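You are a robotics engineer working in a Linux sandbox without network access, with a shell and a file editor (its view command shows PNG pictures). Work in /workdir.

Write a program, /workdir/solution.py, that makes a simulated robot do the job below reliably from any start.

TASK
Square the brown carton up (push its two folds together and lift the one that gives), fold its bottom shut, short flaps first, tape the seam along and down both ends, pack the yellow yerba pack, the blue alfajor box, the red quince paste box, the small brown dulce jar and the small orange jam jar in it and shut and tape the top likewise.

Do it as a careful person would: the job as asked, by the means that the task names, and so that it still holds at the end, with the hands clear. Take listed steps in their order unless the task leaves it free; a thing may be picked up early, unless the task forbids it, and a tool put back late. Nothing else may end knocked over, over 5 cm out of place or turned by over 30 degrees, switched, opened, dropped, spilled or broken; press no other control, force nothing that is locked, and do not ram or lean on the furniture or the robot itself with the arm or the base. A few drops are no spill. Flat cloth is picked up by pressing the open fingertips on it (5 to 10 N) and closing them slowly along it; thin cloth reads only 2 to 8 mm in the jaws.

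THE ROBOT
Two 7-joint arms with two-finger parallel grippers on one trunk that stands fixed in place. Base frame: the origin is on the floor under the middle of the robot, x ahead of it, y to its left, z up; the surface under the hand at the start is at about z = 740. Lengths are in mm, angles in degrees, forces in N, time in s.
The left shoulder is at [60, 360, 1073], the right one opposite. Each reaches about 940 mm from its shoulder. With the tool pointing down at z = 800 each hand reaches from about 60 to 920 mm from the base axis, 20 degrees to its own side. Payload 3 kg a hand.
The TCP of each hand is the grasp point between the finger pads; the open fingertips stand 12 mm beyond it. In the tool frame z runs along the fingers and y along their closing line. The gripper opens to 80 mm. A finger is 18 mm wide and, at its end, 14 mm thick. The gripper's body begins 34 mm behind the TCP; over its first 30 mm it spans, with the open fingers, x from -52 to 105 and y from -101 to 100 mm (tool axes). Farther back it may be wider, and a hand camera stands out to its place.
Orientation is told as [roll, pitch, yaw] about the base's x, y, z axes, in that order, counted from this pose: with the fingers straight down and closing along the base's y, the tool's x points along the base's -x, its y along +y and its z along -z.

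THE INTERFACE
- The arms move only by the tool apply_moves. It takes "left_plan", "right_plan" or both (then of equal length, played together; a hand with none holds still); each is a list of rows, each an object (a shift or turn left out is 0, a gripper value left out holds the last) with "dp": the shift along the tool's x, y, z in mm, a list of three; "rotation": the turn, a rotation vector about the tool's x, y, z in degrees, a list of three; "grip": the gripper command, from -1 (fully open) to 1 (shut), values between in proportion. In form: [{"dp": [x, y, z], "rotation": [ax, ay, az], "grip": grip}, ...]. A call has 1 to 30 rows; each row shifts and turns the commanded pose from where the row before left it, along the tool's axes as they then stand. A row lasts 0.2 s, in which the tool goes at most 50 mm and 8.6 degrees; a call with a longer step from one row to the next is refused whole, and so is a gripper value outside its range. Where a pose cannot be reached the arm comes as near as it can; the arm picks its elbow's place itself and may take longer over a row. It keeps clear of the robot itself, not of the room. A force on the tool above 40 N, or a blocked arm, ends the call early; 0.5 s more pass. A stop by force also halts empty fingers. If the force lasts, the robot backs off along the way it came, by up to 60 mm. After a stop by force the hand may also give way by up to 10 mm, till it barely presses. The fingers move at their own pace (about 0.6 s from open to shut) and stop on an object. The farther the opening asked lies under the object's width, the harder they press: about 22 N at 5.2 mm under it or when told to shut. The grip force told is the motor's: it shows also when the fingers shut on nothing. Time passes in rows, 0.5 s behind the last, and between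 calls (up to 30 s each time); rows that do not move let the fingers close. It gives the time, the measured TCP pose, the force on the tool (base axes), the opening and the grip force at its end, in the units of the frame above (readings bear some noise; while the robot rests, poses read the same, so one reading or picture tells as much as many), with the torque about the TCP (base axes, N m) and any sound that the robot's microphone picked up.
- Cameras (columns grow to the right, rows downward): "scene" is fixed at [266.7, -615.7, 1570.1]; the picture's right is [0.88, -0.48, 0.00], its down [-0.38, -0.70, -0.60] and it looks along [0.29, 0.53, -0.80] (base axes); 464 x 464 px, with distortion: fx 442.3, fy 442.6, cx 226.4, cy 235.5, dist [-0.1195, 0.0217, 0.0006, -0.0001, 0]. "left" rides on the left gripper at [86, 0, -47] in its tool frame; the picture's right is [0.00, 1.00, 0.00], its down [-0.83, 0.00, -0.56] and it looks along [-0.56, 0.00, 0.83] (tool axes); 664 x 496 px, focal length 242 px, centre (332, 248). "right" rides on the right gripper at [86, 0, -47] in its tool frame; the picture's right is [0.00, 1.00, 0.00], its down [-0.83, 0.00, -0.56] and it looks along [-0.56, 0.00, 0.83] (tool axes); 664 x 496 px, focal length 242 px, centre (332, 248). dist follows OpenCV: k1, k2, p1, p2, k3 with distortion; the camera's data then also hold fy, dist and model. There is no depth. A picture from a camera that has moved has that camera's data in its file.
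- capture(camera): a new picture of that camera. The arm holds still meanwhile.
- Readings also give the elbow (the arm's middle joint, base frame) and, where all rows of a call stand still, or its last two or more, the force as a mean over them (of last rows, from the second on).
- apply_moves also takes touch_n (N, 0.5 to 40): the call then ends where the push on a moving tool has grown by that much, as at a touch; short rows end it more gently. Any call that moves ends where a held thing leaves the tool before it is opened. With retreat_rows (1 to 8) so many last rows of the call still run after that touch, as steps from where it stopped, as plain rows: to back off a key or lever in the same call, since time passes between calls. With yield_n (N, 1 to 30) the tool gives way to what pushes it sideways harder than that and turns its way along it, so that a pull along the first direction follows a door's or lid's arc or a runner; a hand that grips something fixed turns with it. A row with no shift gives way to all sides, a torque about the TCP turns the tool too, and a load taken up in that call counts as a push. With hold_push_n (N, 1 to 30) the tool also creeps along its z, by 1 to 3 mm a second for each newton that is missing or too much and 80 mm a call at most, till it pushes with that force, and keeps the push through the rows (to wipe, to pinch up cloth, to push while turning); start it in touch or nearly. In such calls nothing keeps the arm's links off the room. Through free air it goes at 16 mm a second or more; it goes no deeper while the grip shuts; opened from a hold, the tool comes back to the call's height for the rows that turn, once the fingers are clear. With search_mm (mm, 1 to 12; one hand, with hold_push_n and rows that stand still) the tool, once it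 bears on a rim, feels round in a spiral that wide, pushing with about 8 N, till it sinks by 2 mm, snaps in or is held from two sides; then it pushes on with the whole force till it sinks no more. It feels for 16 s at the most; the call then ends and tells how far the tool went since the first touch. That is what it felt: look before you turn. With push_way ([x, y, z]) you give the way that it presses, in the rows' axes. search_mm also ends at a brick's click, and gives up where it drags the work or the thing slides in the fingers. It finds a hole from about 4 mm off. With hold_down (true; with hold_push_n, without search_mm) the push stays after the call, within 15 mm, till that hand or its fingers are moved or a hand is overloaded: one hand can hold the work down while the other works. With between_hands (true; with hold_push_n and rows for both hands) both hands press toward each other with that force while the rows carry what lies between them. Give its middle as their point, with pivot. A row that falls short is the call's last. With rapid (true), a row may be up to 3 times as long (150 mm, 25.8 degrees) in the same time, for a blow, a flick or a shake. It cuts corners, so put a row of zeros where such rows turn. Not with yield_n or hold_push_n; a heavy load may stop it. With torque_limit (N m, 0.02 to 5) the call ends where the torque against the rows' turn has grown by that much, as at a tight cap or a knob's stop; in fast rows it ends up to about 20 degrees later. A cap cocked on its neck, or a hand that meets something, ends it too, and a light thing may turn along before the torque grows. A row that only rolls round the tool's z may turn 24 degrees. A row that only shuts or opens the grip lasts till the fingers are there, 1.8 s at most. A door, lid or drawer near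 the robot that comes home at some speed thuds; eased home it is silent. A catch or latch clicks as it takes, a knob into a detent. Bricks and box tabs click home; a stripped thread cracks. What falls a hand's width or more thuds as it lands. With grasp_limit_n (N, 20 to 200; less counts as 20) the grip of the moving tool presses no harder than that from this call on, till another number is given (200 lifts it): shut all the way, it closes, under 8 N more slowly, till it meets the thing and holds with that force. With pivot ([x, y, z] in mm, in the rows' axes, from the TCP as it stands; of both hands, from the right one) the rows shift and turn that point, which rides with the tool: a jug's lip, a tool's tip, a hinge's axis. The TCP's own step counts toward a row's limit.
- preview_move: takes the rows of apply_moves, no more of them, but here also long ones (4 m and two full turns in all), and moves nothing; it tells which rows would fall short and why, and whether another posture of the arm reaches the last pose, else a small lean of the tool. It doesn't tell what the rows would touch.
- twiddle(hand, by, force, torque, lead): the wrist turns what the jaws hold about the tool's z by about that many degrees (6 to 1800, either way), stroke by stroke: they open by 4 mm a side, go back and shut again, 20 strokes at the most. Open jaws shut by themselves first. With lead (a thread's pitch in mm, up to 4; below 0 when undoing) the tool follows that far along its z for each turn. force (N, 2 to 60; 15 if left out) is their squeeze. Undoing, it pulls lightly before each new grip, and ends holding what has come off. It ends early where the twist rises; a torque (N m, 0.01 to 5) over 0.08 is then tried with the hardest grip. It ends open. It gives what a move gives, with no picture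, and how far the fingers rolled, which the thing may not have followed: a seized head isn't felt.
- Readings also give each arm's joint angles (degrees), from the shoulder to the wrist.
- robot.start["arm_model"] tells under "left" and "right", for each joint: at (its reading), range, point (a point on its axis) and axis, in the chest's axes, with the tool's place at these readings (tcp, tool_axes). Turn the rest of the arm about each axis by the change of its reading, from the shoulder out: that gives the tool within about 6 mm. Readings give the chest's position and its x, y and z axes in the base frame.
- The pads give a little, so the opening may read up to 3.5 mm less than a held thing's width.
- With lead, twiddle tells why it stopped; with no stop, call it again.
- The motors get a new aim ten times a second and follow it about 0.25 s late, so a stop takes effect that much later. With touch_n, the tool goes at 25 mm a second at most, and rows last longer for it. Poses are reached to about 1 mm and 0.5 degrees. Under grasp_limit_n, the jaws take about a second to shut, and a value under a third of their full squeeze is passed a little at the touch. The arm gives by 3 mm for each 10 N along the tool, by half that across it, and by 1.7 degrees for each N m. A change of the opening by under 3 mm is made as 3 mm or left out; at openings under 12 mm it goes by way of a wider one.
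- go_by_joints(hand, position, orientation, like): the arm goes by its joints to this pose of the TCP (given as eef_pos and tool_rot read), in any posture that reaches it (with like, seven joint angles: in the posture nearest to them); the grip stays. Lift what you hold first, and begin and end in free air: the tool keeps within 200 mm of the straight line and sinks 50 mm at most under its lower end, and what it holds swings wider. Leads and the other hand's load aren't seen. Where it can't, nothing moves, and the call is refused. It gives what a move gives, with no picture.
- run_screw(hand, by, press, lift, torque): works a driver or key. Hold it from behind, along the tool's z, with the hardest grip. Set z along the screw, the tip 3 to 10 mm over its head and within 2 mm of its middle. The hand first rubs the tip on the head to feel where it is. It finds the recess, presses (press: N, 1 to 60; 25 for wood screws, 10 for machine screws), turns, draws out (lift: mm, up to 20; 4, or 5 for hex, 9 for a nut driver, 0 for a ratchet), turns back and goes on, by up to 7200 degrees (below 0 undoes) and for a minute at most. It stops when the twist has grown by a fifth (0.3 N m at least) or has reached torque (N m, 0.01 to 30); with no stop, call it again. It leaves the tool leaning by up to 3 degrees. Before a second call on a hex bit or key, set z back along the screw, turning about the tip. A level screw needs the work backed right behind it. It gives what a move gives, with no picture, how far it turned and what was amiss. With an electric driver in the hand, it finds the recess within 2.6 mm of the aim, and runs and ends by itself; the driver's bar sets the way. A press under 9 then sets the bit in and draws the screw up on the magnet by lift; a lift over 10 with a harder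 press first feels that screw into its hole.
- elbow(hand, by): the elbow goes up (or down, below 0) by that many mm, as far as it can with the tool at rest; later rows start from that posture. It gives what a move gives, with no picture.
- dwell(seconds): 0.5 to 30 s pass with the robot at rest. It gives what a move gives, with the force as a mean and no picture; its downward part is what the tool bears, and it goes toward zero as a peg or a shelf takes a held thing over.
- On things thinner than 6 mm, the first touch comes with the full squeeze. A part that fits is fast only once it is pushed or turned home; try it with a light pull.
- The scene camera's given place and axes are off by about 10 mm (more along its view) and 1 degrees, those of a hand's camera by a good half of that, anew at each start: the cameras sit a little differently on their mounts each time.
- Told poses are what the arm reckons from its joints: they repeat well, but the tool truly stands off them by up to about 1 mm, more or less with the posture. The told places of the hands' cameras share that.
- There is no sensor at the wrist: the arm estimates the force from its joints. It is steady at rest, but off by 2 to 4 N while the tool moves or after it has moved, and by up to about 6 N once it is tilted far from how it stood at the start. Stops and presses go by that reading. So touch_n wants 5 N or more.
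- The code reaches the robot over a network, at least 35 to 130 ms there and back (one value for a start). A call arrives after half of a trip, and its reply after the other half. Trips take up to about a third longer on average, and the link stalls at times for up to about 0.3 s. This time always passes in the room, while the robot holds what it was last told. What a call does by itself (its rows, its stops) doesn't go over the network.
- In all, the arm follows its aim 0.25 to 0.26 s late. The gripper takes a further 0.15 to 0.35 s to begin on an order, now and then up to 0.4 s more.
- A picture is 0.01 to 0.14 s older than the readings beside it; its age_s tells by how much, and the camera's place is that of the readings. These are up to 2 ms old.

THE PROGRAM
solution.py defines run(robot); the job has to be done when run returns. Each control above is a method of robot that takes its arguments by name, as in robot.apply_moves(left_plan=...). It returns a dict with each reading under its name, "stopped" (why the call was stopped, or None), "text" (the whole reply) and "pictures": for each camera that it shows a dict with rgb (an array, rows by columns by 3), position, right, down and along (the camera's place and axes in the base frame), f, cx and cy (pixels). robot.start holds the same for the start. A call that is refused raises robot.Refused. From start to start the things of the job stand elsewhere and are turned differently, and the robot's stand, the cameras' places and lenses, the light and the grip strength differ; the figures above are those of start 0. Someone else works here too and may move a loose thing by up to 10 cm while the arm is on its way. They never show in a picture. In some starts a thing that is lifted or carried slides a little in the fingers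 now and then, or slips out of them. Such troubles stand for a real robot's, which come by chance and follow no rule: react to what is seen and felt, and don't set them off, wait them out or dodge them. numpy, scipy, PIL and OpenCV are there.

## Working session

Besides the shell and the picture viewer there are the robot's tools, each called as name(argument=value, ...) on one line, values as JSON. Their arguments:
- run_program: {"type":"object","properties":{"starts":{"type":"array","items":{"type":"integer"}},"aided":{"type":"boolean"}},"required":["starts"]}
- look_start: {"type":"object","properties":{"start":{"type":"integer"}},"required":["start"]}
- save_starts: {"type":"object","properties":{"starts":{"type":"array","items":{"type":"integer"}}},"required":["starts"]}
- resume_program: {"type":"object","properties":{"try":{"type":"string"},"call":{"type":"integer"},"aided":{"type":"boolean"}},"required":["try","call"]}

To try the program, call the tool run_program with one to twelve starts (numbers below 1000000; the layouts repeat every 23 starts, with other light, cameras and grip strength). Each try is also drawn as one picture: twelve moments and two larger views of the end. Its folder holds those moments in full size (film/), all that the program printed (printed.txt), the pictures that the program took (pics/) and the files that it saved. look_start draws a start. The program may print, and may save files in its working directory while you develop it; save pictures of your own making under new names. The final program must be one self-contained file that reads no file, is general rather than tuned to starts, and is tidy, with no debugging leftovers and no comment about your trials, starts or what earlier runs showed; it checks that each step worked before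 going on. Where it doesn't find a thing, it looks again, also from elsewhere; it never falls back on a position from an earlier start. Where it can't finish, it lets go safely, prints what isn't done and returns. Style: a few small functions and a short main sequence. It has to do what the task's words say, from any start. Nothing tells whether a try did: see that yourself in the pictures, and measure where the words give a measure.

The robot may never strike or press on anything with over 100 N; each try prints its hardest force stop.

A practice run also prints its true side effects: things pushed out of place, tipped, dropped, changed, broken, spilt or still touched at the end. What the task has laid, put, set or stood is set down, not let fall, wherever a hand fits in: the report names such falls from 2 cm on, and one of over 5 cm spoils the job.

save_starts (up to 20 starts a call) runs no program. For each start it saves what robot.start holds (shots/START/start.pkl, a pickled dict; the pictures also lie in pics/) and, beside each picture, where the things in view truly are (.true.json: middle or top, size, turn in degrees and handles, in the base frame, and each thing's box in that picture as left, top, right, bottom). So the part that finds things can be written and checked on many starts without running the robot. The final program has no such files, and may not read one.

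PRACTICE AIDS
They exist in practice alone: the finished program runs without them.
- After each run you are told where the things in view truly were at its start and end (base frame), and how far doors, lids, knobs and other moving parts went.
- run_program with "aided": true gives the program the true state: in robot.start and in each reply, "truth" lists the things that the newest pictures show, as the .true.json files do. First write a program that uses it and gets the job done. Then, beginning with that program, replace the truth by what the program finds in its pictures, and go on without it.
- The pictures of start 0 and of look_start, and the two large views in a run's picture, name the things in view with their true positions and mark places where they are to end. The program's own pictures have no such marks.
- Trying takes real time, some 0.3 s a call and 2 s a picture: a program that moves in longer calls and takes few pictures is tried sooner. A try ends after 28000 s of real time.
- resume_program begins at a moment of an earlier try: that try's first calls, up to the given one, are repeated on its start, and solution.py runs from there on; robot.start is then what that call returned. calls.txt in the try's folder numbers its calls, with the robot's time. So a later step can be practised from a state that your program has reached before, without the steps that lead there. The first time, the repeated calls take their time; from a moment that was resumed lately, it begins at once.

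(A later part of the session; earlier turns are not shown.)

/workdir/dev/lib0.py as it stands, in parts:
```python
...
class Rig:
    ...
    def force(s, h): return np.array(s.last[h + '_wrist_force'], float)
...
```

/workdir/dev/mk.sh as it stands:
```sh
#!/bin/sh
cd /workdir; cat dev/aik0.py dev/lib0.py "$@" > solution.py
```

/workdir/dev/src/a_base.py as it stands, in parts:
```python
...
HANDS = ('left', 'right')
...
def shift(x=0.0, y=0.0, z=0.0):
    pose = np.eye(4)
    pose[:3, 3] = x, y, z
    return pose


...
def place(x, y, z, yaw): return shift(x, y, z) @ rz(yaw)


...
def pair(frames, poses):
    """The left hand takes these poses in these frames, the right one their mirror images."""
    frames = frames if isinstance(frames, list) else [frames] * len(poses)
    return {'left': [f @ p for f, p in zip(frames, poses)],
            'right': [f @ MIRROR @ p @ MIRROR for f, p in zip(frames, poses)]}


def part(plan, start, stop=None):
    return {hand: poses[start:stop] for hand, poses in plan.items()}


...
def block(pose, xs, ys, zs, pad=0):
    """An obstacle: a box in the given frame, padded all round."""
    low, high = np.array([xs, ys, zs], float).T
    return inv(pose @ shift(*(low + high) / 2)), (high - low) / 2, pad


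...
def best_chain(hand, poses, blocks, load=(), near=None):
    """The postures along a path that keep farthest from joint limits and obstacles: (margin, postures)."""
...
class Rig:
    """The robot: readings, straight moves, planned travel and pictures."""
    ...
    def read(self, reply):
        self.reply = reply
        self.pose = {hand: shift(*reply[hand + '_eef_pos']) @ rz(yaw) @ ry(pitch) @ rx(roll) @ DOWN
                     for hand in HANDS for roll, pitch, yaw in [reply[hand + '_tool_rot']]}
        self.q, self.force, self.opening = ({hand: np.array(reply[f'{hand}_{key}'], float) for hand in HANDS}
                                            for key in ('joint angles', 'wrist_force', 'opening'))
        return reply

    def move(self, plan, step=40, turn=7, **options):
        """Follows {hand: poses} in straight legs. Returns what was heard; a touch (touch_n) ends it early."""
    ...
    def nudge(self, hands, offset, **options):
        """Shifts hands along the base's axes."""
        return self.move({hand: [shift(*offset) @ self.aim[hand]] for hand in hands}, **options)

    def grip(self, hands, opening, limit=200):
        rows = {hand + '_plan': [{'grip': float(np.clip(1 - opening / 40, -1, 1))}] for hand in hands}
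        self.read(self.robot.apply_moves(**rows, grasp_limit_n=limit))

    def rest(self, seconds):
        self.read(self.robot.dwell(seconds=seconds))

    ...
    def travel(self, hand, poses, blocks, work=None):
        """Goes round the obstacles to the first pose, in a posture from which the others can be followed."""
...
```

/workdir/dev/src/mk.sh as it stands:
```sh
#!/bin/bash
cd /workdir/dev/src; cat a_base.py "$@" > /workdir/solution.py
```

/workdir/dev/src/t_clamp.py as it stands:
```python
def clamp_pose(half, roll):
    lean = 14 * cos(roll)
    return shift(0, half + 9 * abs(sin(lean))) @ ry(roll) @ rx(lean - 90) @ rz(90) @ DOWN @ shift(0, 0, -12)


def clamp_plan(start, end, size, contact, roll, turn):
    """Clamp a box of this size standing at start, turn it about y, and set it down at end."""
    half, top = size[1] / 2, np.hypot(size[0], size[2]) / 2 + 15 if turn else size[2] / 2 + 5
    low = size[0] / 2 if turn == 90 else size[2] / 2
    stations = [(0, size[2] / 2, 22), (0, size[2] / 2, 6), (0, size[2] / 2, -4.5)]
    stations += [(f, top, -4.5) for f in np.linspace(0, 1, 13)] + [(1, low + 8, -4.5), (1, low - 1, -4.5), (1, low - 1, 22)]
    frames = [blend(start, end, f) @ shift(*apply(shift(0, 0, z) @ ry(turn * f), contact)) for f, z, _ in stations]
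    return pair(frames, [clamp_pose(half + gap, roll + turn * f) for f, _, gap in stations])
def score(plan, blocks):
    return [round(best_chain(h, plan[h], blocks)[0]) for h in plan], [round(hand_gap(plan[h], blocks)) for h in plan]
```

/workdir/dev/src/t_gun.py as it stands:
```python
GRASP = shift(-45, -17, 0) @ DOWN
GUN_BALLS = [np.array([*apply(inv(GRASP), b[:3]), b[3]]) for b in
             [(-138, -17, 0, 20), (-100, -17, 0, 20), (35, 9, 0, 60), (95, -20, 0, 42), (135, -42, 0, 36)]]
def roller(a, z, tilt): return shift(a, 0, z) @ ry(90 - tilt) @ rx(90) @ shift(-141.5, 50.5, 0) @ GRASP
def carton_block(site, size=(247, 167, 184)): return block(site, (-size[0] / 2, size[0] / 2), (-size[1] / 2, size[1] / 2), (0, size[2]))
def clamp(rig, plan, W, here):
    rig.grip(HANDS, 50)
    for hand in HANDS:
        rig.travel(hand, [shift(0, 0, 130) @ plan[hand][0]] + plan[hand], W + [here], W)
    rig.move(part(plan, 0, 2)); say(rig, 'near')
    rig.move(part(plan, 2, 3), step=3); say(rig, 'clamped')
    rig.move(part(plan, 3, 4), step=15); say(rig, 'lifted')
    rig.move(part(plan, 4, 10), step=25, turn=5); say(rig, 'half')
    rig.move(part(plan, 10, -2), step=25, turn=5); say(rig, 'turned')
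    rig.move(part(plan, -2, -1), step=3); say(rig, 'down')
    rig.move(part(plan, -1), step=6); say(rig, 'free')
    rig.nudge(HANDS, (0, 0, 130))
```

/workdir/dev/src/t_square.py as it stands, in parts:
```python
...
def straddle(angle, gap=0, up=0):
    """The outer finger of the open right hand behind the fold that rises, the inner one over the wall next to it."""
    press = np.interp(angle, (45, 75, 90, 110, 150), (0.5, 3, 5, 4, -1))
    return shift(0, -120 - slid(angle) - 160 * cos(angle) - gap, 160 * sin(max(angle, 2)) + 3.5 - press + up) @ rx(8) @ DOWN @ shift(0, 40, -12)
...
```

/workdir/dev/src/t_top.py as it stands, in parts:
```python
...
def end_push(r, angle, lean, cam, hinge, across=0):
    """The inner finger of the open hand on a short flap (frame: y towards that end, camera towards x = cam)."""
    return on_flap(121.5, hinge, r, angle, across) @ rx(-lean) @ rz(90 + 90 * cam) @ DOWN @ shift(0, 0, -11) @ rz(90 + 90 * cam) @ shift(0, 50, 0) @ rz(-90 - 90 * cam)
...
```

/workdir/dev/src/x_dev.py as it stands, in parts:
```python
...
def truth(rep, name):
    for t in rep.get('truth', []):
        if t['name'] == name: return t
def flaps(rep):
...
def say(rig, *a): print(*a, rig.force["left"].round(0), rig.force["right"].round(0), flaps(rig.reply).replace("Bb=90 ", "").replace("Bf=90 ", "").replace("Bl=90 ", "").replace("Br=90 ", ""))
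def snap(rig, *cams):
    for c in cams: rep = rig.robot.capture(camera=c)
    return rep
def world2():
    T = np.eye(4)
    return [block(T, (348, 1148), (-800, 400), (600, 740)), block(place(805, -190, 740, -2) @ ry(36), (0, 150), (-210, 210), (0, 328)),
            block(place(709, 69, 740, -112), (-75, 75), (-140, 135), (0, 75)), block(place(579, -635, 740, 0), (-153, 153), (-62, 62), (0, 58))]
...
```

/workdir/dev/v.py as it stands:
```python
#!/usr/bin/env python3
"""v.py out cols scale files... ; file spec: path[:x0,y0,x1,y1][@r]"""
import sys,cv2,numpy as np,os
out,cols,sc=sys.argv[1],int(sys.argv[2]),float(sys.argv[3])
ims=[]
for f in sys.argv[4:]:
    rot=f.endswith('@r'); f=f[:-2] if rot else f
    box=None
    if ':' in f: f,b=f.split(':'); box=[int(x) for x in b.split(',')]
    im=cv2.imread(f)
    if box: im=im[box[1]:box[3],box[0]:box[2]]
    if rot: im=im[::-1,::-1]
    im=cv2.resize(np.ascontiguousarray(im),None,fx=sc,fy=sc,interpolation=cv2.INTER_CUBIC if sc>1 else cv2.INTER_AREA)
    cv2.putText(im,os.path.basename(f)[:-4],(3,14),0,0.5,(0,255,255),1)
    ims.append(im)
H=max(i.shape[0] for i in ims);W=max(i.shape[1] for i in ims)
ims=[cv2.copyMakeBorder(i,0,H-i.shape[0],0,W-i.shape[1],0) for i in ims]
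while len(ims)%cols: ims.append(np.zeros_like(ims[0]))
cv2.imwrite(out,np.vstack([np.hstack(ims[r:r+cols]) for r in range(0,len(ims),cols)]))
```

resume_program(try="060_start2", call=15, aided=true)

```text
start 2: the program crashed; ended at 52 s after 18 calls; force stops 1, the hardest at 54 N; side effects: encomienda right is still touched; picture: runs/064_start2/film.png
truly, at the start (base frame, mm): brown carton middle [560.0, -235.0, 742.0], turned -90.0 degrees; yellow yerba pack middle [721.0, 64.0, 775.0], turned -112.0 degrees; brown carton inside top [515.0, -235.0, 823.0], turned -90.0 degrees; blue alfajor box middle [806.0, 29.0, 771.0], turned -112.0 degrees; red quince paste box middle [596.0, 115.0, 767.0], turned -112.0 degrees; small brown dulce jar middle [671.0, 140.0, 779.0], turned -112.0 degrees; small orange jam jar middle [632.0, 44.0, 779.0], turned -112.0 degrees; brown carton front bottom flap middle [469.0, -235.0, 742.0], turned to 0.0 degrees (shut 90.0, open 0.0); brown carton left bottom flap middle [473.0, -195.0, 748.0], turned to 0.0 degrees (shut 90.0, open 0.0); brown carton back bottom flap middle [469.0, -395.0, 751.0], turned to 0.0 degrees (shut 90.0, open 0.0); brown carton left wall middle [560.0, -195.0, 748.0], turned to 2.0 degrees (shut 90.0, open 0.0); brown carton back wall middle [560.0, -395.0, 751.0], turned to 178.0 degrees (shut 90.0, open 0.0); brown carton front top flap middle [651.0, -235.0, 742.0], turned to 0.0 degrees (shut 90.0, open 0.0); brown carton left top flap middle [647.0, -195.0, 748.0], turned to 0.0 degrees (shut 90.0, open 0.0); brown carton back top flap middle [651.0, -395.0, 751.0], turned to 0.0 degrees (shut 90.0, open 0.0); green parts tray middle [709.0, 69.0, 746.0], turned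 -112.0 degrees
truly, at the end (base frame, mm): brown carton middle [544.0, -348.0, 742.0], turned -86.0 degrees; yellow yerba pack middle [721.0, 64.0, 775.0], turned -112.0 degrees; brown carton inside top [499.0, -351.0, 823.0], turned -86.0 degrees; blue alfajor box middle [806.0, 29.0, 771.0], turned -112.0 degrees; small orange jam jar middle [632.0, 44.0, 779.0], turned -112.0 degrees; brown carton back wall middle [535.0, -235.0, 858.0], turned to 45.0 degrees (shut 90.0, open 0.0); brown carton right wall middle [549.0, -412.0, 801.0], turned to 135.0 degrees (shut 90.0, open 0.0); brown carton back top flap middle [626.0, -228.0, 858.0], turned to 0.0 degrees (shut 90.0, open 0.0); brown carton back bottom flap middle [444.0, -242.0, 858.0], turned to 0.0 degrees (shut 90.0, open 0.0); brown carton right top flap middle [636.0, -406.0, 801.0], turned to -0.0 degrees (shut 90.0, open 0.0); brown carton right bottom flap middle [462.0, -419.0, 801.0], turned to -0.0 degrees (shut 90.0, open 0.0); brown carton front top flap middle [635.0, -341.0, 742.0], turned to 0.0 degrees (shut 90.0, open 0.0); brown carton front bottom flap middle [453.0, -355.0, 742.0], turned to 0.1 degrees (shut 90.0, open 0.0); brown carton left wall middle [530.0, -171.0, 799.0], turned to 135.0 degrees (shut 90.0, open 0.0); brown carton left top flap middle [617.0, -164.0, 799.0], turned to 0.0 degrees (shut 90.0, open 0.0); brown carton left bottom flap middle [443.0, -177.0, 799.0], turned to 0.0 degrees (shut 90.0, open 0.0)
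truly, parts that move: brown carton front bottom flap turns from 90 (shut) to 0 (open) degrees: 0 at the start, 0 to 0.1 on the way, 0.1 at the end; brown carton left bottom flap turns from 90 (shut) to 0 (open) degrees: 0 at the start, 0 to 0 on the way, 0 at the end; brown carton back bottom flap turns from 90 (shut) to 0 (open) degrees: 0 at the start, 0 to 0 on the way, 0 at the end; brown carton left wall turns from 90 (shut) to 0 (open) degrees: 2 at the start, 2 to 135 on the way, 135 at the end; brown carton back wall turns from 90 (shut) to 0 (open) degrees: 178 at the start, 45 to 178 on the way, 45 at the end; brown carton front top flap turns from 90 (shut) to 0 (open) degrees: 0 at the start, 0 to 0 on the way, 0 at the end; brown carton left top flap turns from 90 (shut) to 0 (open) degrees: 0 at the start, 0 to 0 on the way, 0 at the end; brown carton back top flap turns from 90 (shut) to 0 (open) degrees: 0 at the start, 0 to 0 on the way, 0 at the end
4 ([530, -196, 742], -86, 0) 2.4 [-3. 15.  7.] [  1. -16.   1.]
5 ([531, -197, 742], -86, 0) 6.6 [-3. 18.  6.] [  2. -15.  -0.]
6 ([530, -202, 742], -86, 0) 15.6 [-1. 13.  5.] [  2. -10.  -1.]
7 ([531, -217, 742], -86, 0) 29.7 [-1.  8.  1.] [ 0. -6.  2.]
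8 ([533, -243, 742], -86, 0) 44.4 [ 0.  6. -1.] [ 0. -2.  0.]
9 ([536, -277, 742], -86, 0) 58.6 [-1. 12.  4.] [ 1. -8.  0.]
10 ([539, -312, 742], -86, 0) 72.8 [-1.  9.  4.] [-0. -8.  2.]
11 ([540, -340, 742], -86, 0) 83.1 [-2. 12. -0.] [ 0. -9.  7.]
12 ([542, -358, 744], -86, 1) 93.5 [-1. 10. -2.] [ 0. -7. 10.]
clear ([541, -358, 742], -86, 0) 93.4 [-1.  0.  3.] [ 2. -2. 10.]
([541, -358, 742], -86, 0) 100.6 [-0. -0.  3.] [-0. -1. 11.]
([541, -358, 742], -86, 0) 111.3 [-0. -0.  3.] [-0.  1. 12.]
([541, -362, 742], -86, 0) 128.5 [-1. -1.  3.] [ 0. -2.  2.]
([543, -353, 742], -86, 0) 135.0 [-1. -1.  3.] [ -3. -12.  29.]
TROUBLE ['stops so far: 1, the hardest at 54 N', 'stopped in row 3 (right hand): the force on the tool passed its limit at 54 N (the readings are from after the stop); the commanded pose is now the measured one'] [-32.  23.  71. 124. -19.  42. -37.] [  1.   9.   3. 141.   7.  30.  -6.] [[136.0, 203.0], [109.0, 203.0]]
Traceback (most recent call last):
  File "solution.py", line 413, in run
    for p in over: rig.move({'right': [p]}, step=6); print(*wall(rig))
                   ~~~~~~~~^^^^^^^^^^^^^^^^^^^^^^^^
  File "solution.py", line 350, in _loud_move
    try: return _move(self, plan, **k)
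                ~~~~~^^^^^^^^^^^^^^^^^
  File "solution.py", line 231, in move
    raise Trouble(reply['stopped'] or 'an arm fell short of its aim')
<run_path>.Trouble: stopped in row 3 (right hand): the force on the tool passed its limit at 54 N (the readings are from after the stop); the commanded pose is now the measured one
```

```bash
cd /workdir/dev/src; tail -6 ../../runs/064_start2/calls.txt | tr '\n' ';'; cat > e20e.py <<'E'
def wall(rig):
    c = truth(rig.reply, 'brown carton'); w = [t for t in rig.reply['truth'] if t['name'] in ('brown carton left wall', 'brown carton right wall')]
    return (c and ([round(v) for v in c['centre']], round(c['yaw']), c['tilt'])), w and w[0]['now'], rig.force['right'].round(0)
def run(robot):
    rig = Rig(robot); flat = place(530, -196, 740, 4) @ shift(0, -4, 0)
    for hold in (0, 30, 120):
        rig.move({'right': [flat @ straddle(a) for a in (125, 128, 131)]}, step=4); print(*wall(rig))
        for _ in range(hold // 30): rig.rest(30)
        rig.move({'right': [flat @ straddle(a, 0, 2.5) for a in (120, 110, 100, 90)] + [flat @ straddle(80, 0, 8), flat @ straddle(75, 10, 10)]}, step=8); print('rest', *wall(rig)); rig.rest(20); print('rest', *wall(rig))
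        if hold < 120: rig.move({'right': [flat @ straddle(75, 10, 8), flat @ straddle(78)] + [flat @ straddle(a) for a in (85, 93, 100, 110)]}, step=5); print(*wall(rig))
    rig.nudge(['right'], (0, 0, 100))
E
./mk.sh x_dev.py t_clamp.py t_gun.py t_square.py e20e.py
```

```text
28 43.5 s apply_moves;29 45.0 s apply_moves;30 46.6 s apply_moves;31 48.6 s apply_moves;32 50.7 s apply_moves;33 51.8 s apply_moves;
```

resume_program(try="064_start2", call=30, aided=true)

```text
start 2: the program ran to its end; ended at 296 s after 17 calls; force stops 0; side effects: none; picture: runs/065_start2/film.png
truly, at the start (base frame, mm): brown carton middle [560.0, -235.0, 742.0], turned -90.0 degrees; yellow yerba pack middle [721.0, 64.0, 775.0], turned -112.0 degrees; brown carton inside top [515.0, -235.0, 823.0], turned -90.0 degrees; blue alfajor box middle [806.0, 29.0, 771.0], turned -112.0 degrees; red quince paste box middle [596.0, 115.0, 767.0], turned -112.0 degrees; small brown dulce jar middle [671.0, 140.0, 779.0], turned -112.0 degrees; small orange jam jar middle [632.0, 44.0, 779.0], turned -112.0 degrees; brown carton front bottom flap middle [469.0, -235.0, 742.0], turned to 0.0 degrees (shut 90.0, open 0.0); brown carton left bottom flap middle [473.0, -195.0, 748.0], turned to 0.0 degrees (shut 90.0, open 0.0); brown carton back bottom flap middle [469.0, -395.0, 751.0], turned to 0.0 degrees (shut 90.0, open 0.0); brown carton left wall middle [560.0, -195.0, 748.0], turned to 2.0 degrees (shut 90.0, open 0.0); brown carton back wall middle [560.0, -395.0, 751.0], turned to 178.0 degrees (shut 90.0, open 0.0); brown carton front top flap middle [651.0, -235.0, 742.0], turned to 0.0 degrees (shut 90.0, open 0.0); brown carton left top flap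 middle [647.0, -195.0, 748.0], turned to 0.0 degrees (shut 90.0, open 0.0); brown carton back top flap middle [651.0, -395.0, 751.0], turned to 0.0 degrees (shut 90.0, open 0.0); green parts tray middle [709.0, 69.0, 746.0], turned -112.0 degrees
truly, at the end (base frame, mm): brown carton middle [539.0, -344.0, 742.0], turned -86.0 degrees; yellow yerba pack middle [721.0, 64.0, 775.0], turned -112.0 degrees; blue alfajor box middle [806.0, 29.0, 771.0], turned -112.0 degrees; red quince paste box middle [596.0, 115.0, 767.0], turned -112.0 degrees; small brown dulce jar middle [671.0, 140.0, 779.0], turned -112.0 degrees; small orange jam jar middle [632.0, 44.0, 779.0], turned -112.0 degrees; brown carton back wall middle [541.0, -371.0, 903.0], turned to 99.8 degrees (shut 90.0, open 0.0); brown carton back top flap middle [632.0, -365.0, 903.0], turned to 0.0 degrees (shut 90.0, open 0.0); brown carton back bottom flap middle [450.0, -378.0, 903.0], turned to 0.0 degrees (shut 90.0, open 0.0); brown carton right wall middle [548.0, -479.0, 822.0], turned to 80.2 degrees (shut 90.0, open 0.0); brown carton right top flap middle [636.0, -473.0, 822.0], turned to 0.0 degrees (shut 90.0, open 0.0); brown carton right bottom flap middle [461.0, -486.0, 822.0], turned to 0.0 degrees (shut 90.0, open 0.0); brown carton left wall middle [531.0, -236.0, 823.0], turned to 80.2 degrees (shut 90.0, open 0.0); brown carton left top flap middle [619.0, -230.0, 823.0], turned to -0.0 degrees (shut 90.0, open 0.0); brown carton left bottom flap middle [444.0, -242.0, 823.0], turned to -0.0 degrees (shut 90.0, open 0.0); red tape gun middle [579.0, -635.0, 769.0], turned 0.0 degrees
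truly, parts that move: brown carton front bottom flap turns from 90 (shut) to 0 (open) degrees: 0 at the start, 0 to 0 on the way, 0 at the end; brown carton left bottom flap turns from 90 (shut) to 0 (open) degrees: 0 at the start, 0 to 0 on the way, -0 at the end; brown carton back bottom flap turns from 90 (shut) to 0 (open) degrees: 0 at the start, 0 to 0 on the way, 0 at the end; brown carton left wall turns from 90 (shut) to 0 (open) degrees: 2 at the start, 2 to 135 on the way, 80.2 at the end; brown carton back wall turns from 90 (shut) to 0 (open) degrees: 178 at the start, 45 to 178 on the way, 99.8 at the end; brown carton front top flap turns from 90 (shut) to 0 (open) degrees: 0 at the start, 0 to 0.1 on the way, 0 at the end; brown carton left top flap turns from 90 (shut) to 0 (open) degrees: 0 at the start, 0 to 0 on the way, -0 at the end; brown carton back top flap turns from 90 (shut) to 0 (open) degrees: 0 at the start, 0 to 0 on the way, 0 at the end
([541, -370, 742], -86, 0) 135.0 [ 1. -3.  4.]
rest ([541, -370, 742], -86, 0) 90.8 [-0.  1.  2.]
rest ([541, -369, 742], -86, 0) 90.8 [0. 1. 2.]
([540, -355, 742], -86, 0) 110.4 [-1. -1.  1.]
([539, -346, 742], -86, 0) 129.0 [-1. -1.  2.]
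rest ([539, -346, 742], -86, 0) 82.0 [-1.  2.  0.]
rest ([539, -346, 742], -86, 0) 82.0 [-1.  2.  0.]
([539, -346, 742], -86, 0) 106.5 [ 1. -0.  7.]
([539, -345, 742], -86, 0) 128.6 [ 0. -3.  3.]
rest ([539, -344, 742], -86, 0) 80.7 [0. 2. 0.]
rest ([539, -344, 742], -86, 0) 80.2 [0. 2. 0.]
```

```bash
cd /workdir; for r in 023 024 025 026; do echo "== $r"; cut -c1-150 runs/${r}_*/printed.txt | grep -v '   q ' | head -13; done; grep -n "def run" -A22 dev/e12.py | cut -c1-220
```

```text
== 023
[ 1. -0.  2.] [-0. -0.  0.] Bb=0 Bf=-0 Bl=0 Br=1 C[479, -138, 872] y-130 t90 Tb=1 Tf=0 Tl=0 Tr=0 w=80
Bb=0 Bf=-0 Bl=0 Br=1 C[478, -138, 871] y-130 t90 Tb=1 Tf=0 Tl=0 Tr=0 w=80
  short 7 left 50.9 22.4 [27.5, 57.5, 13.4, 26.8, 6.4, 112.5, 16.4]
  short 7 right 27.5 4.6 [-9.7, -28.5, -3.5, 144.1, 22.0, 75.3, 16.4]
  short 8 left 107.1 18.9 [27.2, 61.5, 14.4, 22.6, 5.5, 113.9, 12.4]
  short 8 right 85.1 3.0 [-8.7, -26.2, -3.5, 148.5, 24.4, 69.7, 13.4]
[-1.  2.  0.] [-1. -1.  3.]
  short 9 left 82.4 16.3 [25.1, 59.4, 18.5, 29.1, 2.2, 110.6, 9.9]
  short 9 right 69.6 2.3 [-7.9, -24.3, -3.2, 149.6, 26.1, 67.2, 12.6]
0 [1. 1. 2.] [-1. -1.  1.] Bb=0 Bf=-0 Bl=0 Br=1 C[478, -138, 871] y-130 t90 Tl=0 Tr=0 w=80
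  short 10 left 76.3 15.2 [25.4, 61.3, 18.9, 26.6, 1.7, 111.6, 8.9]
  short 10 right 64.3 2.3 [-7.2, -23.0, -2.5, 150.2, 27.1, 65.1, 12.4]
15 [1. 1. 2.] [ 0. -1.  3.] Bb=0 Bf=-0 Bl=0 Br=1 C[478, -138, 871] y-130 t90 Tl=0 Tr=0 w=80
== 024
[-0.  0.  2.] [-0. -0. -1.] Bb=0 Bf=-0 Bl=0 Br=1 C[412, -170, 872] y-105 t90 Tf=1 Tl=0 w=79
Bb=0 Bf=-0 Bl=0 Br=1 C[411, -170, 871] y-105 t90 Tb=1 Tf=1 Tl=0 Tr=0 w=80
[-1.  1.  0.] [0. 2. 2.]
0 [ 0.  3. -1.] [-1. -3. -0.] Bb=0 Bf=-0 Bl=6 Br=5 C[414, -156, 872] y-105 t90 Tb=1 Tf=1 Tl=0 Tr=0 w=81
15 [1. 5. 2.] [-2. -7.  0.] Bb=0 Bf=-0 Bl=18 Br=16 C[411, -164, 873] y-105 t90 Tb=1 Tf=1 Tl=0 Tr=0 w=88
30 [2. 6. 1.] [-2. -7.  0.] Bb=0 Bf=-0 Bl=33 Br=32 C[411, -165, 874] y-105 t90 Tb=1 Tf=1 Tl=0 Tr=0 w=88
50 [0. 0. 6.] [ 0. -2.  8.] Bb=0 Bf=-0 Bl=50 Br=48 C[411, -165, 871] y-105 t90 Tb=0 Tf=2 Tl=0 Tr=0 w=88
70 [-3.  2.  7.] [ 0. -2.  9.] Bb=0 Bf=-0 Bl=70 Br=68 C[410, -165, 871] y-105 t90 Tb=0 Tf=2 Tl=0 Tr=0 w=88
90 [-2.  1.  6.] [ 0. -2.  7.] Bb=0 Bf=-0 Bl=93 Br=94 C[410, -165, 871] y-105 t90 Tb=0 Tf=2 Tl=0 Tr=0 w=88
back [ 1.  0. -2.] [-0.  2.  0.] Bb=0 Bf=-0 Bl=47 Br=48 C[411, -165, 871] y-105 t90 Tb=0 Tl=0 Tr=0 w=88
105 [ 0. -2.  6.] [-0. -2.  5.] Bb=0 Bf=-0 Bl=110 Br=112 C[411, -165, 871] y-105 t90 Tb=0 Tl=0 Tr=0 w=88
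120 [ 0. -3.  6.] [1. 3. 6.] Bb=0 Bf=-0 Bl=127 Br=129 C[411, -165, 871] y-105 t90 Tb=0 Tl=0 Tr=0 w=88
back [ 1.  0. -0.] [-1.  1. -1.] Bb=0 Bf=-0 Bl=65 Br=66 C[411, -165, 871] y-105 t90 Tb=0 Tl=0 Tr=0 w=88
== 025
[ 0. -1.  5.] [-1. -2.  1.]
0 [-2. -0.  2.] [ 2. -1.  0.] Bb=1 Bf=1 Bl=65 Br=66 C[412, -165, 871] y-105 t90 Tb=0 Tf=1 w=88
15 [-24.   7.   5.] [25. -6.  3.] Bb=6 Bf=6 Bl=65 Br=66 C[411, -168, 871] y-105 t90 Tb=0 Tf=1 w=90
  STOP 7 stopped in row 3 (left hand): the force on the tool passed its limit at 46 N (the readings are from after the stop); the commanded pose is no
  short 7 left 24.1 0.7 [66.0, 13.3, -7.0, 121.3, -39.8, 29.8, 76.5]
  short 7 right 25.3 1.8 [3.4, 18.4, 8.7, 104.7, 10.0, 82.5, -156.1]
30 [-5.  2.  0.] [ 5. -1.  0.] Bb=6 Bf=6 Bl=65 Br=66 C[411, -168, 871] y-105 t90 Tb=1 Tf=1 w=90
  STOP 8 stopped in row 4 (left hand): the force on the tool passed its limit at 47 N (the readings are from after the stop); the commanded pose is no
  short 8 left 40.8 1.3 [65.7, 14.2, -6.6, 120.9, -39.3, 29.6, 76.0]
  short 8 right 43.1 2.7 [3.2, 17.8, 8.8, 105.9, 9.8, 81.0, -156.1]
50 [-4.  0.  3.] [ 5. -2.  0.] Bb=6 Bf=6 Bl=65 Br=66 C[411, -167, 871] y-105 t90 Tb=1 Tf=1 w=90
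  STOP 9 stopped in row 4 (left hand): the force on the tool passed its limit at 52 N (the readings are from after the stop); the commanded pose is no
  short 9 left 56.3 2.0 [65.4, 15.2, -6.0, 120.3, -38.6, 29.6, 75.5]
== 026
120 [ 0. -2.  7.] [-0.  2.  7.] Bb=0 Bf=-0 Bl=129 Br=129 C[410, -165, 871] y-105 t90 Tl=0 Tr=0 w=88
again back [-1. -1. -1.] [ 0.  1. -1.] Bb=0 Bf=-0 Bl=69 Br=69 C[411, -165, 871] y-105 t90 Tl=0 Tr=0 w=88
120 [-0. -2.  6.] [-1.  2.  6.] Bb=0 Bf=-0 Bl=128 Br=130 C[411, -164, 871] y-105 t90 Tl=0 Tr=0 w=88
dwell [-2. -2.  6.] [0. 2. 5.] Bb=0 Bf=-0 Bl=130 Br=130 C[411, -164, 871] y-105 t90 Tl=0 Tr=0 w=88
dwell [-2. -2.  6.] [0. 2. 5.] Bb=0 Bf=-0 Bl=130 Br=130 C[411, -164, 871] y-105 t90 Tl=0 Tr=0 w=88
dwell [-2. -2.  6.] [0. 2. 5.] Bb=0 Bf=-0 Bl=130 Br=130 C[411, -164, 871] y-105 t90 Tl=0 Tr=0 w=88
held back [0. 0. 0.] [0. 1. 0.] Bb=0 Bf=-0 Bl=78 Br=78 C[410, -164, 871] y-105 t90 Tl=0 Tr=0 w=88
Bb=0 Bf=-0 Bl=78 Br=78 C[410, -164, 871] y-105 t90 Tl=0 Tr=0 w=88
120 [ 0. -1.  5.] [-2.  2.  5.] Bb=0 Bf=-0 Bl=130 Br=130 C[411, -164, 871] y-105 t90 Tl=0 Tr=0 w=88
130 [-3. -5.  0.] [1. 5. 0.] Bb=0 Bf=-0 Bl=140 Br=141 C[410, -164, 871] y-105 t90 Tl=0 Tr=0 w=88
140 [-0. -2.  1.] [ 1.  5. -0.] Bb=0 Bf=-0 Bl=152 Br=152 C[409, -167, 871] y-104 t90 Tl=0 Tr=0 w=89
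150 [-1. -5.  1.] [ 1.  6. -1.] Bb=0 Bf=-0 Bl=162 Br=164 C[410, -166, 872] y-104 t90 Tl=0 Tr=0 w=89
far back [-0. -1.  2.] [ 1.  1. -0.] Bb=0 Bf=-0 Bl=90 Br=90 C[410, -166, 871] y-104 t90 Tl=0 Tr=0 w=89
1:def run(robot):
2-    g = Rig(robot)
3-    c = np.array([560, -313 + 7, 891.])
4-    g.move(left=(g.pose('left')[0] + [0, 120, 0], None), right=(g.pose('right')[0] + [0, -20, 160], None), grip=-0.25)
5-    P = clamp_poses(c + Z * 90, 0, -90, 170)
6-    for h in P: joints_to(g, h, *P[h])
7-    jj(g)
8-    g.move(**seq([clamp_poses(c, 0, -90, 140), clamp_poses(c, 0, -90, 105)]))
9-    robot.capture(camera='left'); robot.capture(camera='right'); rep = robot.capture(camera='scene')
10-    for half in (88, 83, 79.5):
11-        rep = g.move(**clamp_poses(c, 0, -90, half), step=4); print(half, g.force('left'), g.force('right'), pose_line(rep))
12-    rep = g.move(**clamp_poses(c + Z * 70, 0, -90, half), step=15); print(g.force('left'), g.force('right'), pose_line(rep))
13-    m1 = np.array([560, -306, 935.]); m2 = np.array([560, -230, 935.])
14-    def at(m, psi): return clamp_poses(m + turn([0, 1, 0], psi + 90) @ Z * 28, 0, psi, half)
15-    rep = g.move(**seq([at(m1 + (m2 - m1) * f, -90 + 90 * f) for f in np.linspace(0, 1, 14)])); print(g.force('left'), g.force('right'), pose_line(rep)); jj(g)
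16-    c = m2 + [28, 0, 0]; c[2] = 880
17-    rep = g.move(**clamp_poses(c, 0, 0, half), step=20); c[2] = 870
18-    rep = g.move(**clamp_poses(c, 0, 0, half), step=3); print(g.force('left'), g.force('right'), pose_line(rep))
19-    robot.capture(camera='scene')
20-    rep = g.move(**clamp_poses(c, 0, 0, 100), step=4); print(g.force('left'), g.force('right'), pose_line(rep))
21-    rep = g.move(**seq([clamp_poses(c, 0, 0, 130), clamp_poses(c + Z * 200, 0, 0, 170, 20)])); jj(g)
22-    robot.capture(camera='left'); robot.capture(camera='right'); rep = robot.capture(camera='scene'); print(pose_line(rep))
```

```bash
cd /workdir/dev; cat > k9.py <<'E'
exec(open('k8.py').read().split("if __name__")[0])
for f in ('x_dev','t_gun','t_top'): exec(open(f'/workdir/dev/src/{f}.py').read())
W=world2()
for x,y,yaw in ((540,-360,4),(540,-300,4),(450,-330,0),(600,-400,0),(540,-400,-30),(540,-330,30),(680,-330,20)):
    out=[]
    for roll in (-90,-60,-45,-20,0):
        p=clamp_plan(place(x,y,740,yaw),place(520,-230,740,-10),(260,247,167),(0,0,32),roll,90)
        out.append([round(best_chain(h,p[h],W[:1])[0]) for h in p])
    print(x,y,yaw,out)
for x in (480,540,600):
  for y in (-100,-200,-300):
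    out=[]
    for e in (50,60,70,80,90,100):
        s=place(x,y,740,e-90); r=[]
        for cam in (1,-1):
            p=pair(s,[end_push(r_,a,l,cam,179,-10) for r_,a,l in ((60,-30,30),(55,30,30),(48,90,30),(45,120,30),(35,150,15))])
            r.append(min(round(best_chain(h,p[h],W[:1])[0]) for h in p))
        out.append(r)
    print(x,y,out)
E
time python3 k9.py
```

```text
540 -360 4 [[43, 41], [32, 47], [31, 47], [11, 27], [-99, 7]]
540 -300 4 [[48, 41], [35, 47], [31, 47], [11, 27], [-99, 7]]
450 -330 0 [[42, 39], [30, 41], [30, 42], [11, 27], [-99, 7]]
600 -400 0 [[35, 38], [38, 44], [31, 47], [11, 27], [-99, 7]]
540 -400 -30 [[-99, 35], [-2, 33], [6, 32], [3, 27], [-99, 7]]
540 -330 30 [[6, 16], [-99, 28], [-99, 32], [-99, 27], [-99, 7]]
680 -330 20 [[33, -99], [26, -99], [25, -99], [11, -99], [-99, -99]]
480 -100 [[11, 11], [7, 7], [8, 9], [17, 19], [25, 25], [24, 24]]
480 -200 [[5, 5], [3, 4], [12, 13], [19, 20], [25, 25], [25, 28]]
480 -300 [[1, 3], [11, 12], [17, 18], [23, 25], [25, 25], [25, 32]]
540 -100 [[11, 8], [11, 12], [18, 20], [25, 25], [29, 33], [29, 32]]
540 -200 [[5, 5], [13, 14], [21, 23], [25, 26], [29, 32], [25, 39]]
540 -300 [[11, 13], [19, 21], [25, 25], [25, 30], [25, 36], [25, 43]]
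600 -100 [[16, 16], [21, 22], [25, 27], [29, 36], [37, 45], [29, 41]]
600 -200 [[8, 8], [22, 24], [25, 29], [33, 37], [29, 44], [25, 50]]
600 -300 [[-99, -99], [14, 14], [29, 34], [33, 41], [25, 48], [25, 54]]
real	0m3.971s
user	0m3.873s
sys	0m0.105s
```

```bash
cd /workdir/dev/src; tail -1 ../../runs/065_start2/calls.txt; cat > e20f.py <<'E'
def run(robot):
    rig = Rig(robot); W = world2(); start = place(539, -344, 740, 4) @ shift(0, -20, 0); site = place(520, -220, 740, -5)
    plan = clamp_plan(start, site, (260, 247, 167), (0, 0, 32), -45, 90); print(score(plan, W))
    rig.nudge(['right'], (0, 0, 50))
    clamp(rig, plan, W, block(start, (-130, 130), (-135, 135), (0, 167)))
    rep = snap(rig, 'left', 'right', 'scene'); c = truth(rep, 'brown carton'); print(flaps(rep))
    t = {n: truth(rep, 'brown carton ' + n + ' wall') for n in ('left', 'back', 'right')}
    print({k: v and v['centre'] for k, v in t.items()})
    site = site @ shift(0, 0, 0)
    st = [(60, -30, 30), (55, 0, 30), (55, 15, 30), (55, 30, 30), (48, 50, 30), (48, 70, 30), (48, 90, 30), (45, 120, 30), (42, 130, 25), (38, 140, 20), (35, 150, 15)]
    P = [end_push(r, a, l, 1, 179, -10) for r, a, l in st]; P.insert(0, shift(0, 0, 110) @ P[0])
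    plan = pair(site, P); back = pair(site, P[-2:5:-1] + [shift(0, 30, 110) @ P[5]]); print(score(plan, W))
    rig.grip(HANDS, 80)
    for h in HANDS: rig.travel(h, plan[h], W + [block(site, (-100, 100), (-130, 130), (0, 260))], W)
    rig.move(part(plan, 1, 2), step=25)
    for k in range(2, 12): rig.move(part(plan, k, k + 1), step=6); k in (3, 5, 8, 11) and say(rig, k)
    rig.move(back, step=10); print(flaps(snap(rig, 'left', 'scene')))
E
sed -i 's/rig.grip(HANDS, 50)\n    for hand in HANDS:/X/; s/def clamp(rig, plan, W, here):/def clamp(rig, plan, W, here, opening=70):/; s/^    rig.grip(HANDS, 50)$/    rig.grip(HANDS, opening)/' t_gun.py
./mk.sh x_dev.py t_clamp.py t_gun.py t_top.py t_square.py e20f.py
```

```text
47 296.4 s apply_moves
```

resume_program(try="065_start2", call=47, aided=true)

```text
start 2: the program ran to its end; ended at 376 s after 55 calls; force stops 0; side effects: none; picture: runs/066_start2/film.png
truly, at the start (base frame, mm): brown carton middle [560.0, -235.0, 742.0], turned -90.0 degrees; yellow yerba pack middle [721.0, 64.0, 775.0], turned -112.0 degrees; brown carton inside top [515.0, -235.0, 823.0], turned -90.0 degrees; blue alfajor box middle [806.0, 29.0, 771.0], turned -112.0 degrees; red quince paste box middle [596.0, 115.0, 767.0], turned -112.0 degrees; small brown dulce jar middle [671.0, 140.0, 779.0], turned -112.0 degrees; small orange jam jar middle [632.0, 44.0, 779.0], turned -112.0 degrees; brown carton front bottom flap middle [469.0, -235.0, 742.0], turned to 0.0 degrees (shut 90.0, open 0.0); brown carton left bottom flap middle [473.0, -195.0, 748.0], turned to 0.0 degrees (shut 90.0, open 0.0); brown carton back bottom flap middle [469.0, -395.0, 751.0], turned to 0.0 degrees (shut 90.0,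 open 0.0); brown carton left wall middle [560.0, -195.0, 748.0], turned to 2.0 degrees (shut 90.0, open 0.0); brown carton back wall middle [560.0, -395.0, 751.0], turned to 178.0 degrees (shut 90.0, open 0.0); brown carton front top flap middle [651.0, -235.0, 742.0], turned to 0.0 degrees (shut 90.0, open 0.0); brown carton left top flap middle [647.0, -195.0, 748.0], turned to 0.0 degrees (shut 90.0, open 0.0); brown carton back top flap middle [651.0, -395.0, 751.0], turned to 0.0 degrees (shut 90.0, open 0.0); green parts tray middle [709.0, 69.0, 746.0], turned -112.0 degrees
truly, at the end (base frame, mm): brown carton middle [438.0, -211.0, 871.0], turned -96.0 degrees; yellow yerba pack middle [721.0, 64.0, 775.0], turned -112.0 degrees; brown carton inside top [519.0, -219.0, 916.0], turned -96.0 degrees; blue alfajor box middle [806.0, 29.0, 771.0], turned -112.0 degrees; red quince paste box middle [596.0, 115.0, 767.0], turned -112.0 degrees; small brown dulce jar middle [671.0, 140.0, 779.0], turned -112.0 degrees; small orange jam jar middle [631.0, 56.0, 779.0], turned -109.0 degrees; brown carton left bottom flap middle [527.0, -139.0, 921.0], turned to 85.8 degrees (shut 90.0, open 0.0); brown carton right bottom flap middle [511.0, -300.0, 921.0], turned to 86.1 degrees (shut 90.0, open 0.0); brown carton right wall middle [507.0, -341.0, 871.0], turned to 89.9 degrees (shut 90.0, open 0.0); brown carton left wall middle [531.0, -98.0, 871.0], turned to 89.9 degrees (shut 90.0, open 0.0); brown carton front bottom flap middle [438.0, -211.0, 963.0], turned to 0.0 degrees (shut 90.0, open 0.0); brown carton back bottom flap middle [601.0, -228.0, 963.0], turned to 0.0 degrees (shut 90.0, open 0.0); brown carton back wall middle [601.0, -228.0, 871.0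], turned to 90.1 degrees (shut 90.0, open 0.0); brown carton right top flap middle [507.0, -341.0, 784.0], turned to 0.0 degrees (shut 90.0, open 0.0); brown carton left top flap middle [531.0, -98.0, 784.0], turned to -0.0 degrees (shut 90.0, open 0.0)
truly, parts that move: brown carton front bottom flap turns from 90 (shut) to 0 (open) degrees: 0 at the start, 0 to 0 on the way, 0 at the end; brown carton left bottom flap turns from 90 (shut) to 0 (open) degrees: 0 at the start, 0 to 162.8 on the way, 85.8 at the end; brown carton back bottom flap turns from 90 (shut) to 0 (open) degrees: 0 at the start, 0 to 0 on the way, 0 at the end; brown carton left wall turns from 90 (shut) to 0 (open) degrees: 2 at the start, 2 to 135 on the way, 89.9 at the end; brown carton back wall turns from 90 (shut) to 0 (open) degrees: 178 at the start, 45 to 178 on the way, 90.1 at the end; brown carton front top flap turns from 90 (shut) to 0 (open) degrees: 0 at the start, 0 to 0.3 on the way, 0.3 at the end; brown carton left top flap turns from 90 (shut) to 0 (open) degrees: 0 at the start, 0 to 0 on the way, -0 at the end; brown carton back top flap turns from 90 (shut) to 0 (open) degrees: 0 at the start, -0.1 to 0.1 on the way, -0.1 at the end
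([30, 47], [-13, -13])
near [-1. -1. -0.] [-1. -2.  1.] Bb=0 Bf=0 Bl=-0 Br=0 Tb=0 Tf=0 Tl=-0 Tr=0 w=81
clamped [-3. 10.  2.] [  2. -10.   4.] Bb=0 Bf=0 Bl=-0 Br=0 Tb=0 Tf=0 Tl=-0 Tr=0 w=90
lifted [-0. 10. -2.] [  0. -10.  -1.] Bb=0 Bf=0 Bl=-0 Br=0 I[497, -368, 908] Tb=0 Tf=0 Tl=-0 Tr=0 w=91
half [-1.  8. -1.] [ -1. -11.   1.] Bb=0 Bf=0 Bl=-0 Br=0 I[499, -293, 940] Tb=0 Tf=0 Tl=-0 Tr=0 w=91
turned [ 1.  9. -1.] [ -2. -10.   1.] Bb=0 Bf=0 Bl=-0 Br=0 I[520, -221, 922] Tb=0 Tf=0 Tl=-0 Tr=0 w=91
down [ 2. 11.  5.] [ -2. -10.   9.] Bb=0 Bf=0 Bl=-0 Br=0 I[520, -221, 916] Tb=0 Tf=0 Tl=-0 Tr=0 w=91
free [-1. -2. -0.] [-1.  1.  0.] Bb=0 Bf=0 Bl=-0 Br=0 I[520, -221, 916] Tb=-0 Tf=0 Tl=-0 Tr=0 w=91
Bb=0 Bf=0 Bl=-0 Br=0 C[438, -213, 871] y-96 t90 I[520, -221, 916] Tl=-0 Tr=0 w=91
{'left': [532.0, -98.0, 871.0], 'back': [601.0, -227.0, 871.0], 'right': [507.0, -341.0, 871.0]}
([45, 25], [69, 112])
3 [ 0.  4. -0.] [-1. -6. -1.] Bb=0 Bf=0 Bl=17 Br=17 C[439, -212, 873] y-96 t90 I[520, -220, 917] Tl=-0 Tr=0 w=90
5 [-0.  1.  8.] [-0. -0.  7.] Bb=0 Bf=0 Bl=48 Br=49 C[439, -212, 871] y-96 t90 I[520, -221, 916] Tl=-0 Tr=0 w=90
8 [-2. -2.  6.] [0. 2. 6.] Bb=0 Bf=0 Bl=128 Br=130 C[438, -212, 871] y-96 t90 I[519, -221, 916] Tl=-0 Tr=0 w=90
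11 [-2. -5.  2.] [0. 6. 0.] Bb=0 Bf=0 Bl=163 Br=163 C[437, -212, 874] y-96 t90 I[519, -221, 917] Tl=-0 Tr=0 w=90
Bb=0 Bf=0 Bl=86 Br=86 C[438, -211, 871] y-96 t90 I[519, -219, 916] Tl=-0 Tr=0 w=90
```

```bash
cd /workdir; python3 -c "
import cv2;print(cv2.__version__,hasattr(cv2,'SIFT_create'))"; cat runs/034_start1/pics/002_left.json; echo; cat runs/034_start1/pics/004_scene.json; python3 dev/v.py dev/a.png 3 0.75 runs/034_start{1,4,9}/pics/002_left.png runs/034_start{1,4,9}/pics/003_right.png runs/034_start{3,7,11}/pics/006_left.png runs/034_start{3,7,11}/pics/007_right.png
```

```text
4.12.0 True
{"position": [400.9, 199.2, 1248.6], "right": [-0.0012, 1.0, 0.0016], "down": [0.9428, 0.0007, 0.3333], "along": [0.3333, 0.002, -0.9428], "f": 241.5, "cx": 332.0, "cy": 248.0, "age_s": 0.044}
{"position": [446.0, 57.6, 1738.1], "right": [-0.3127, -0.9499, 0.0], "down": [-0.8775, 0.2889, -0.3828], "along": [0.3636, -0.1197, -0.9238], "f": 491.9, "cx": 226.4, "cy": 235.5, "fy": 492.3, "dist": [-0.1195, 0.0217, 0.0006, -0.0001, 0], "model": "radial", "age_s": 0.028}
```

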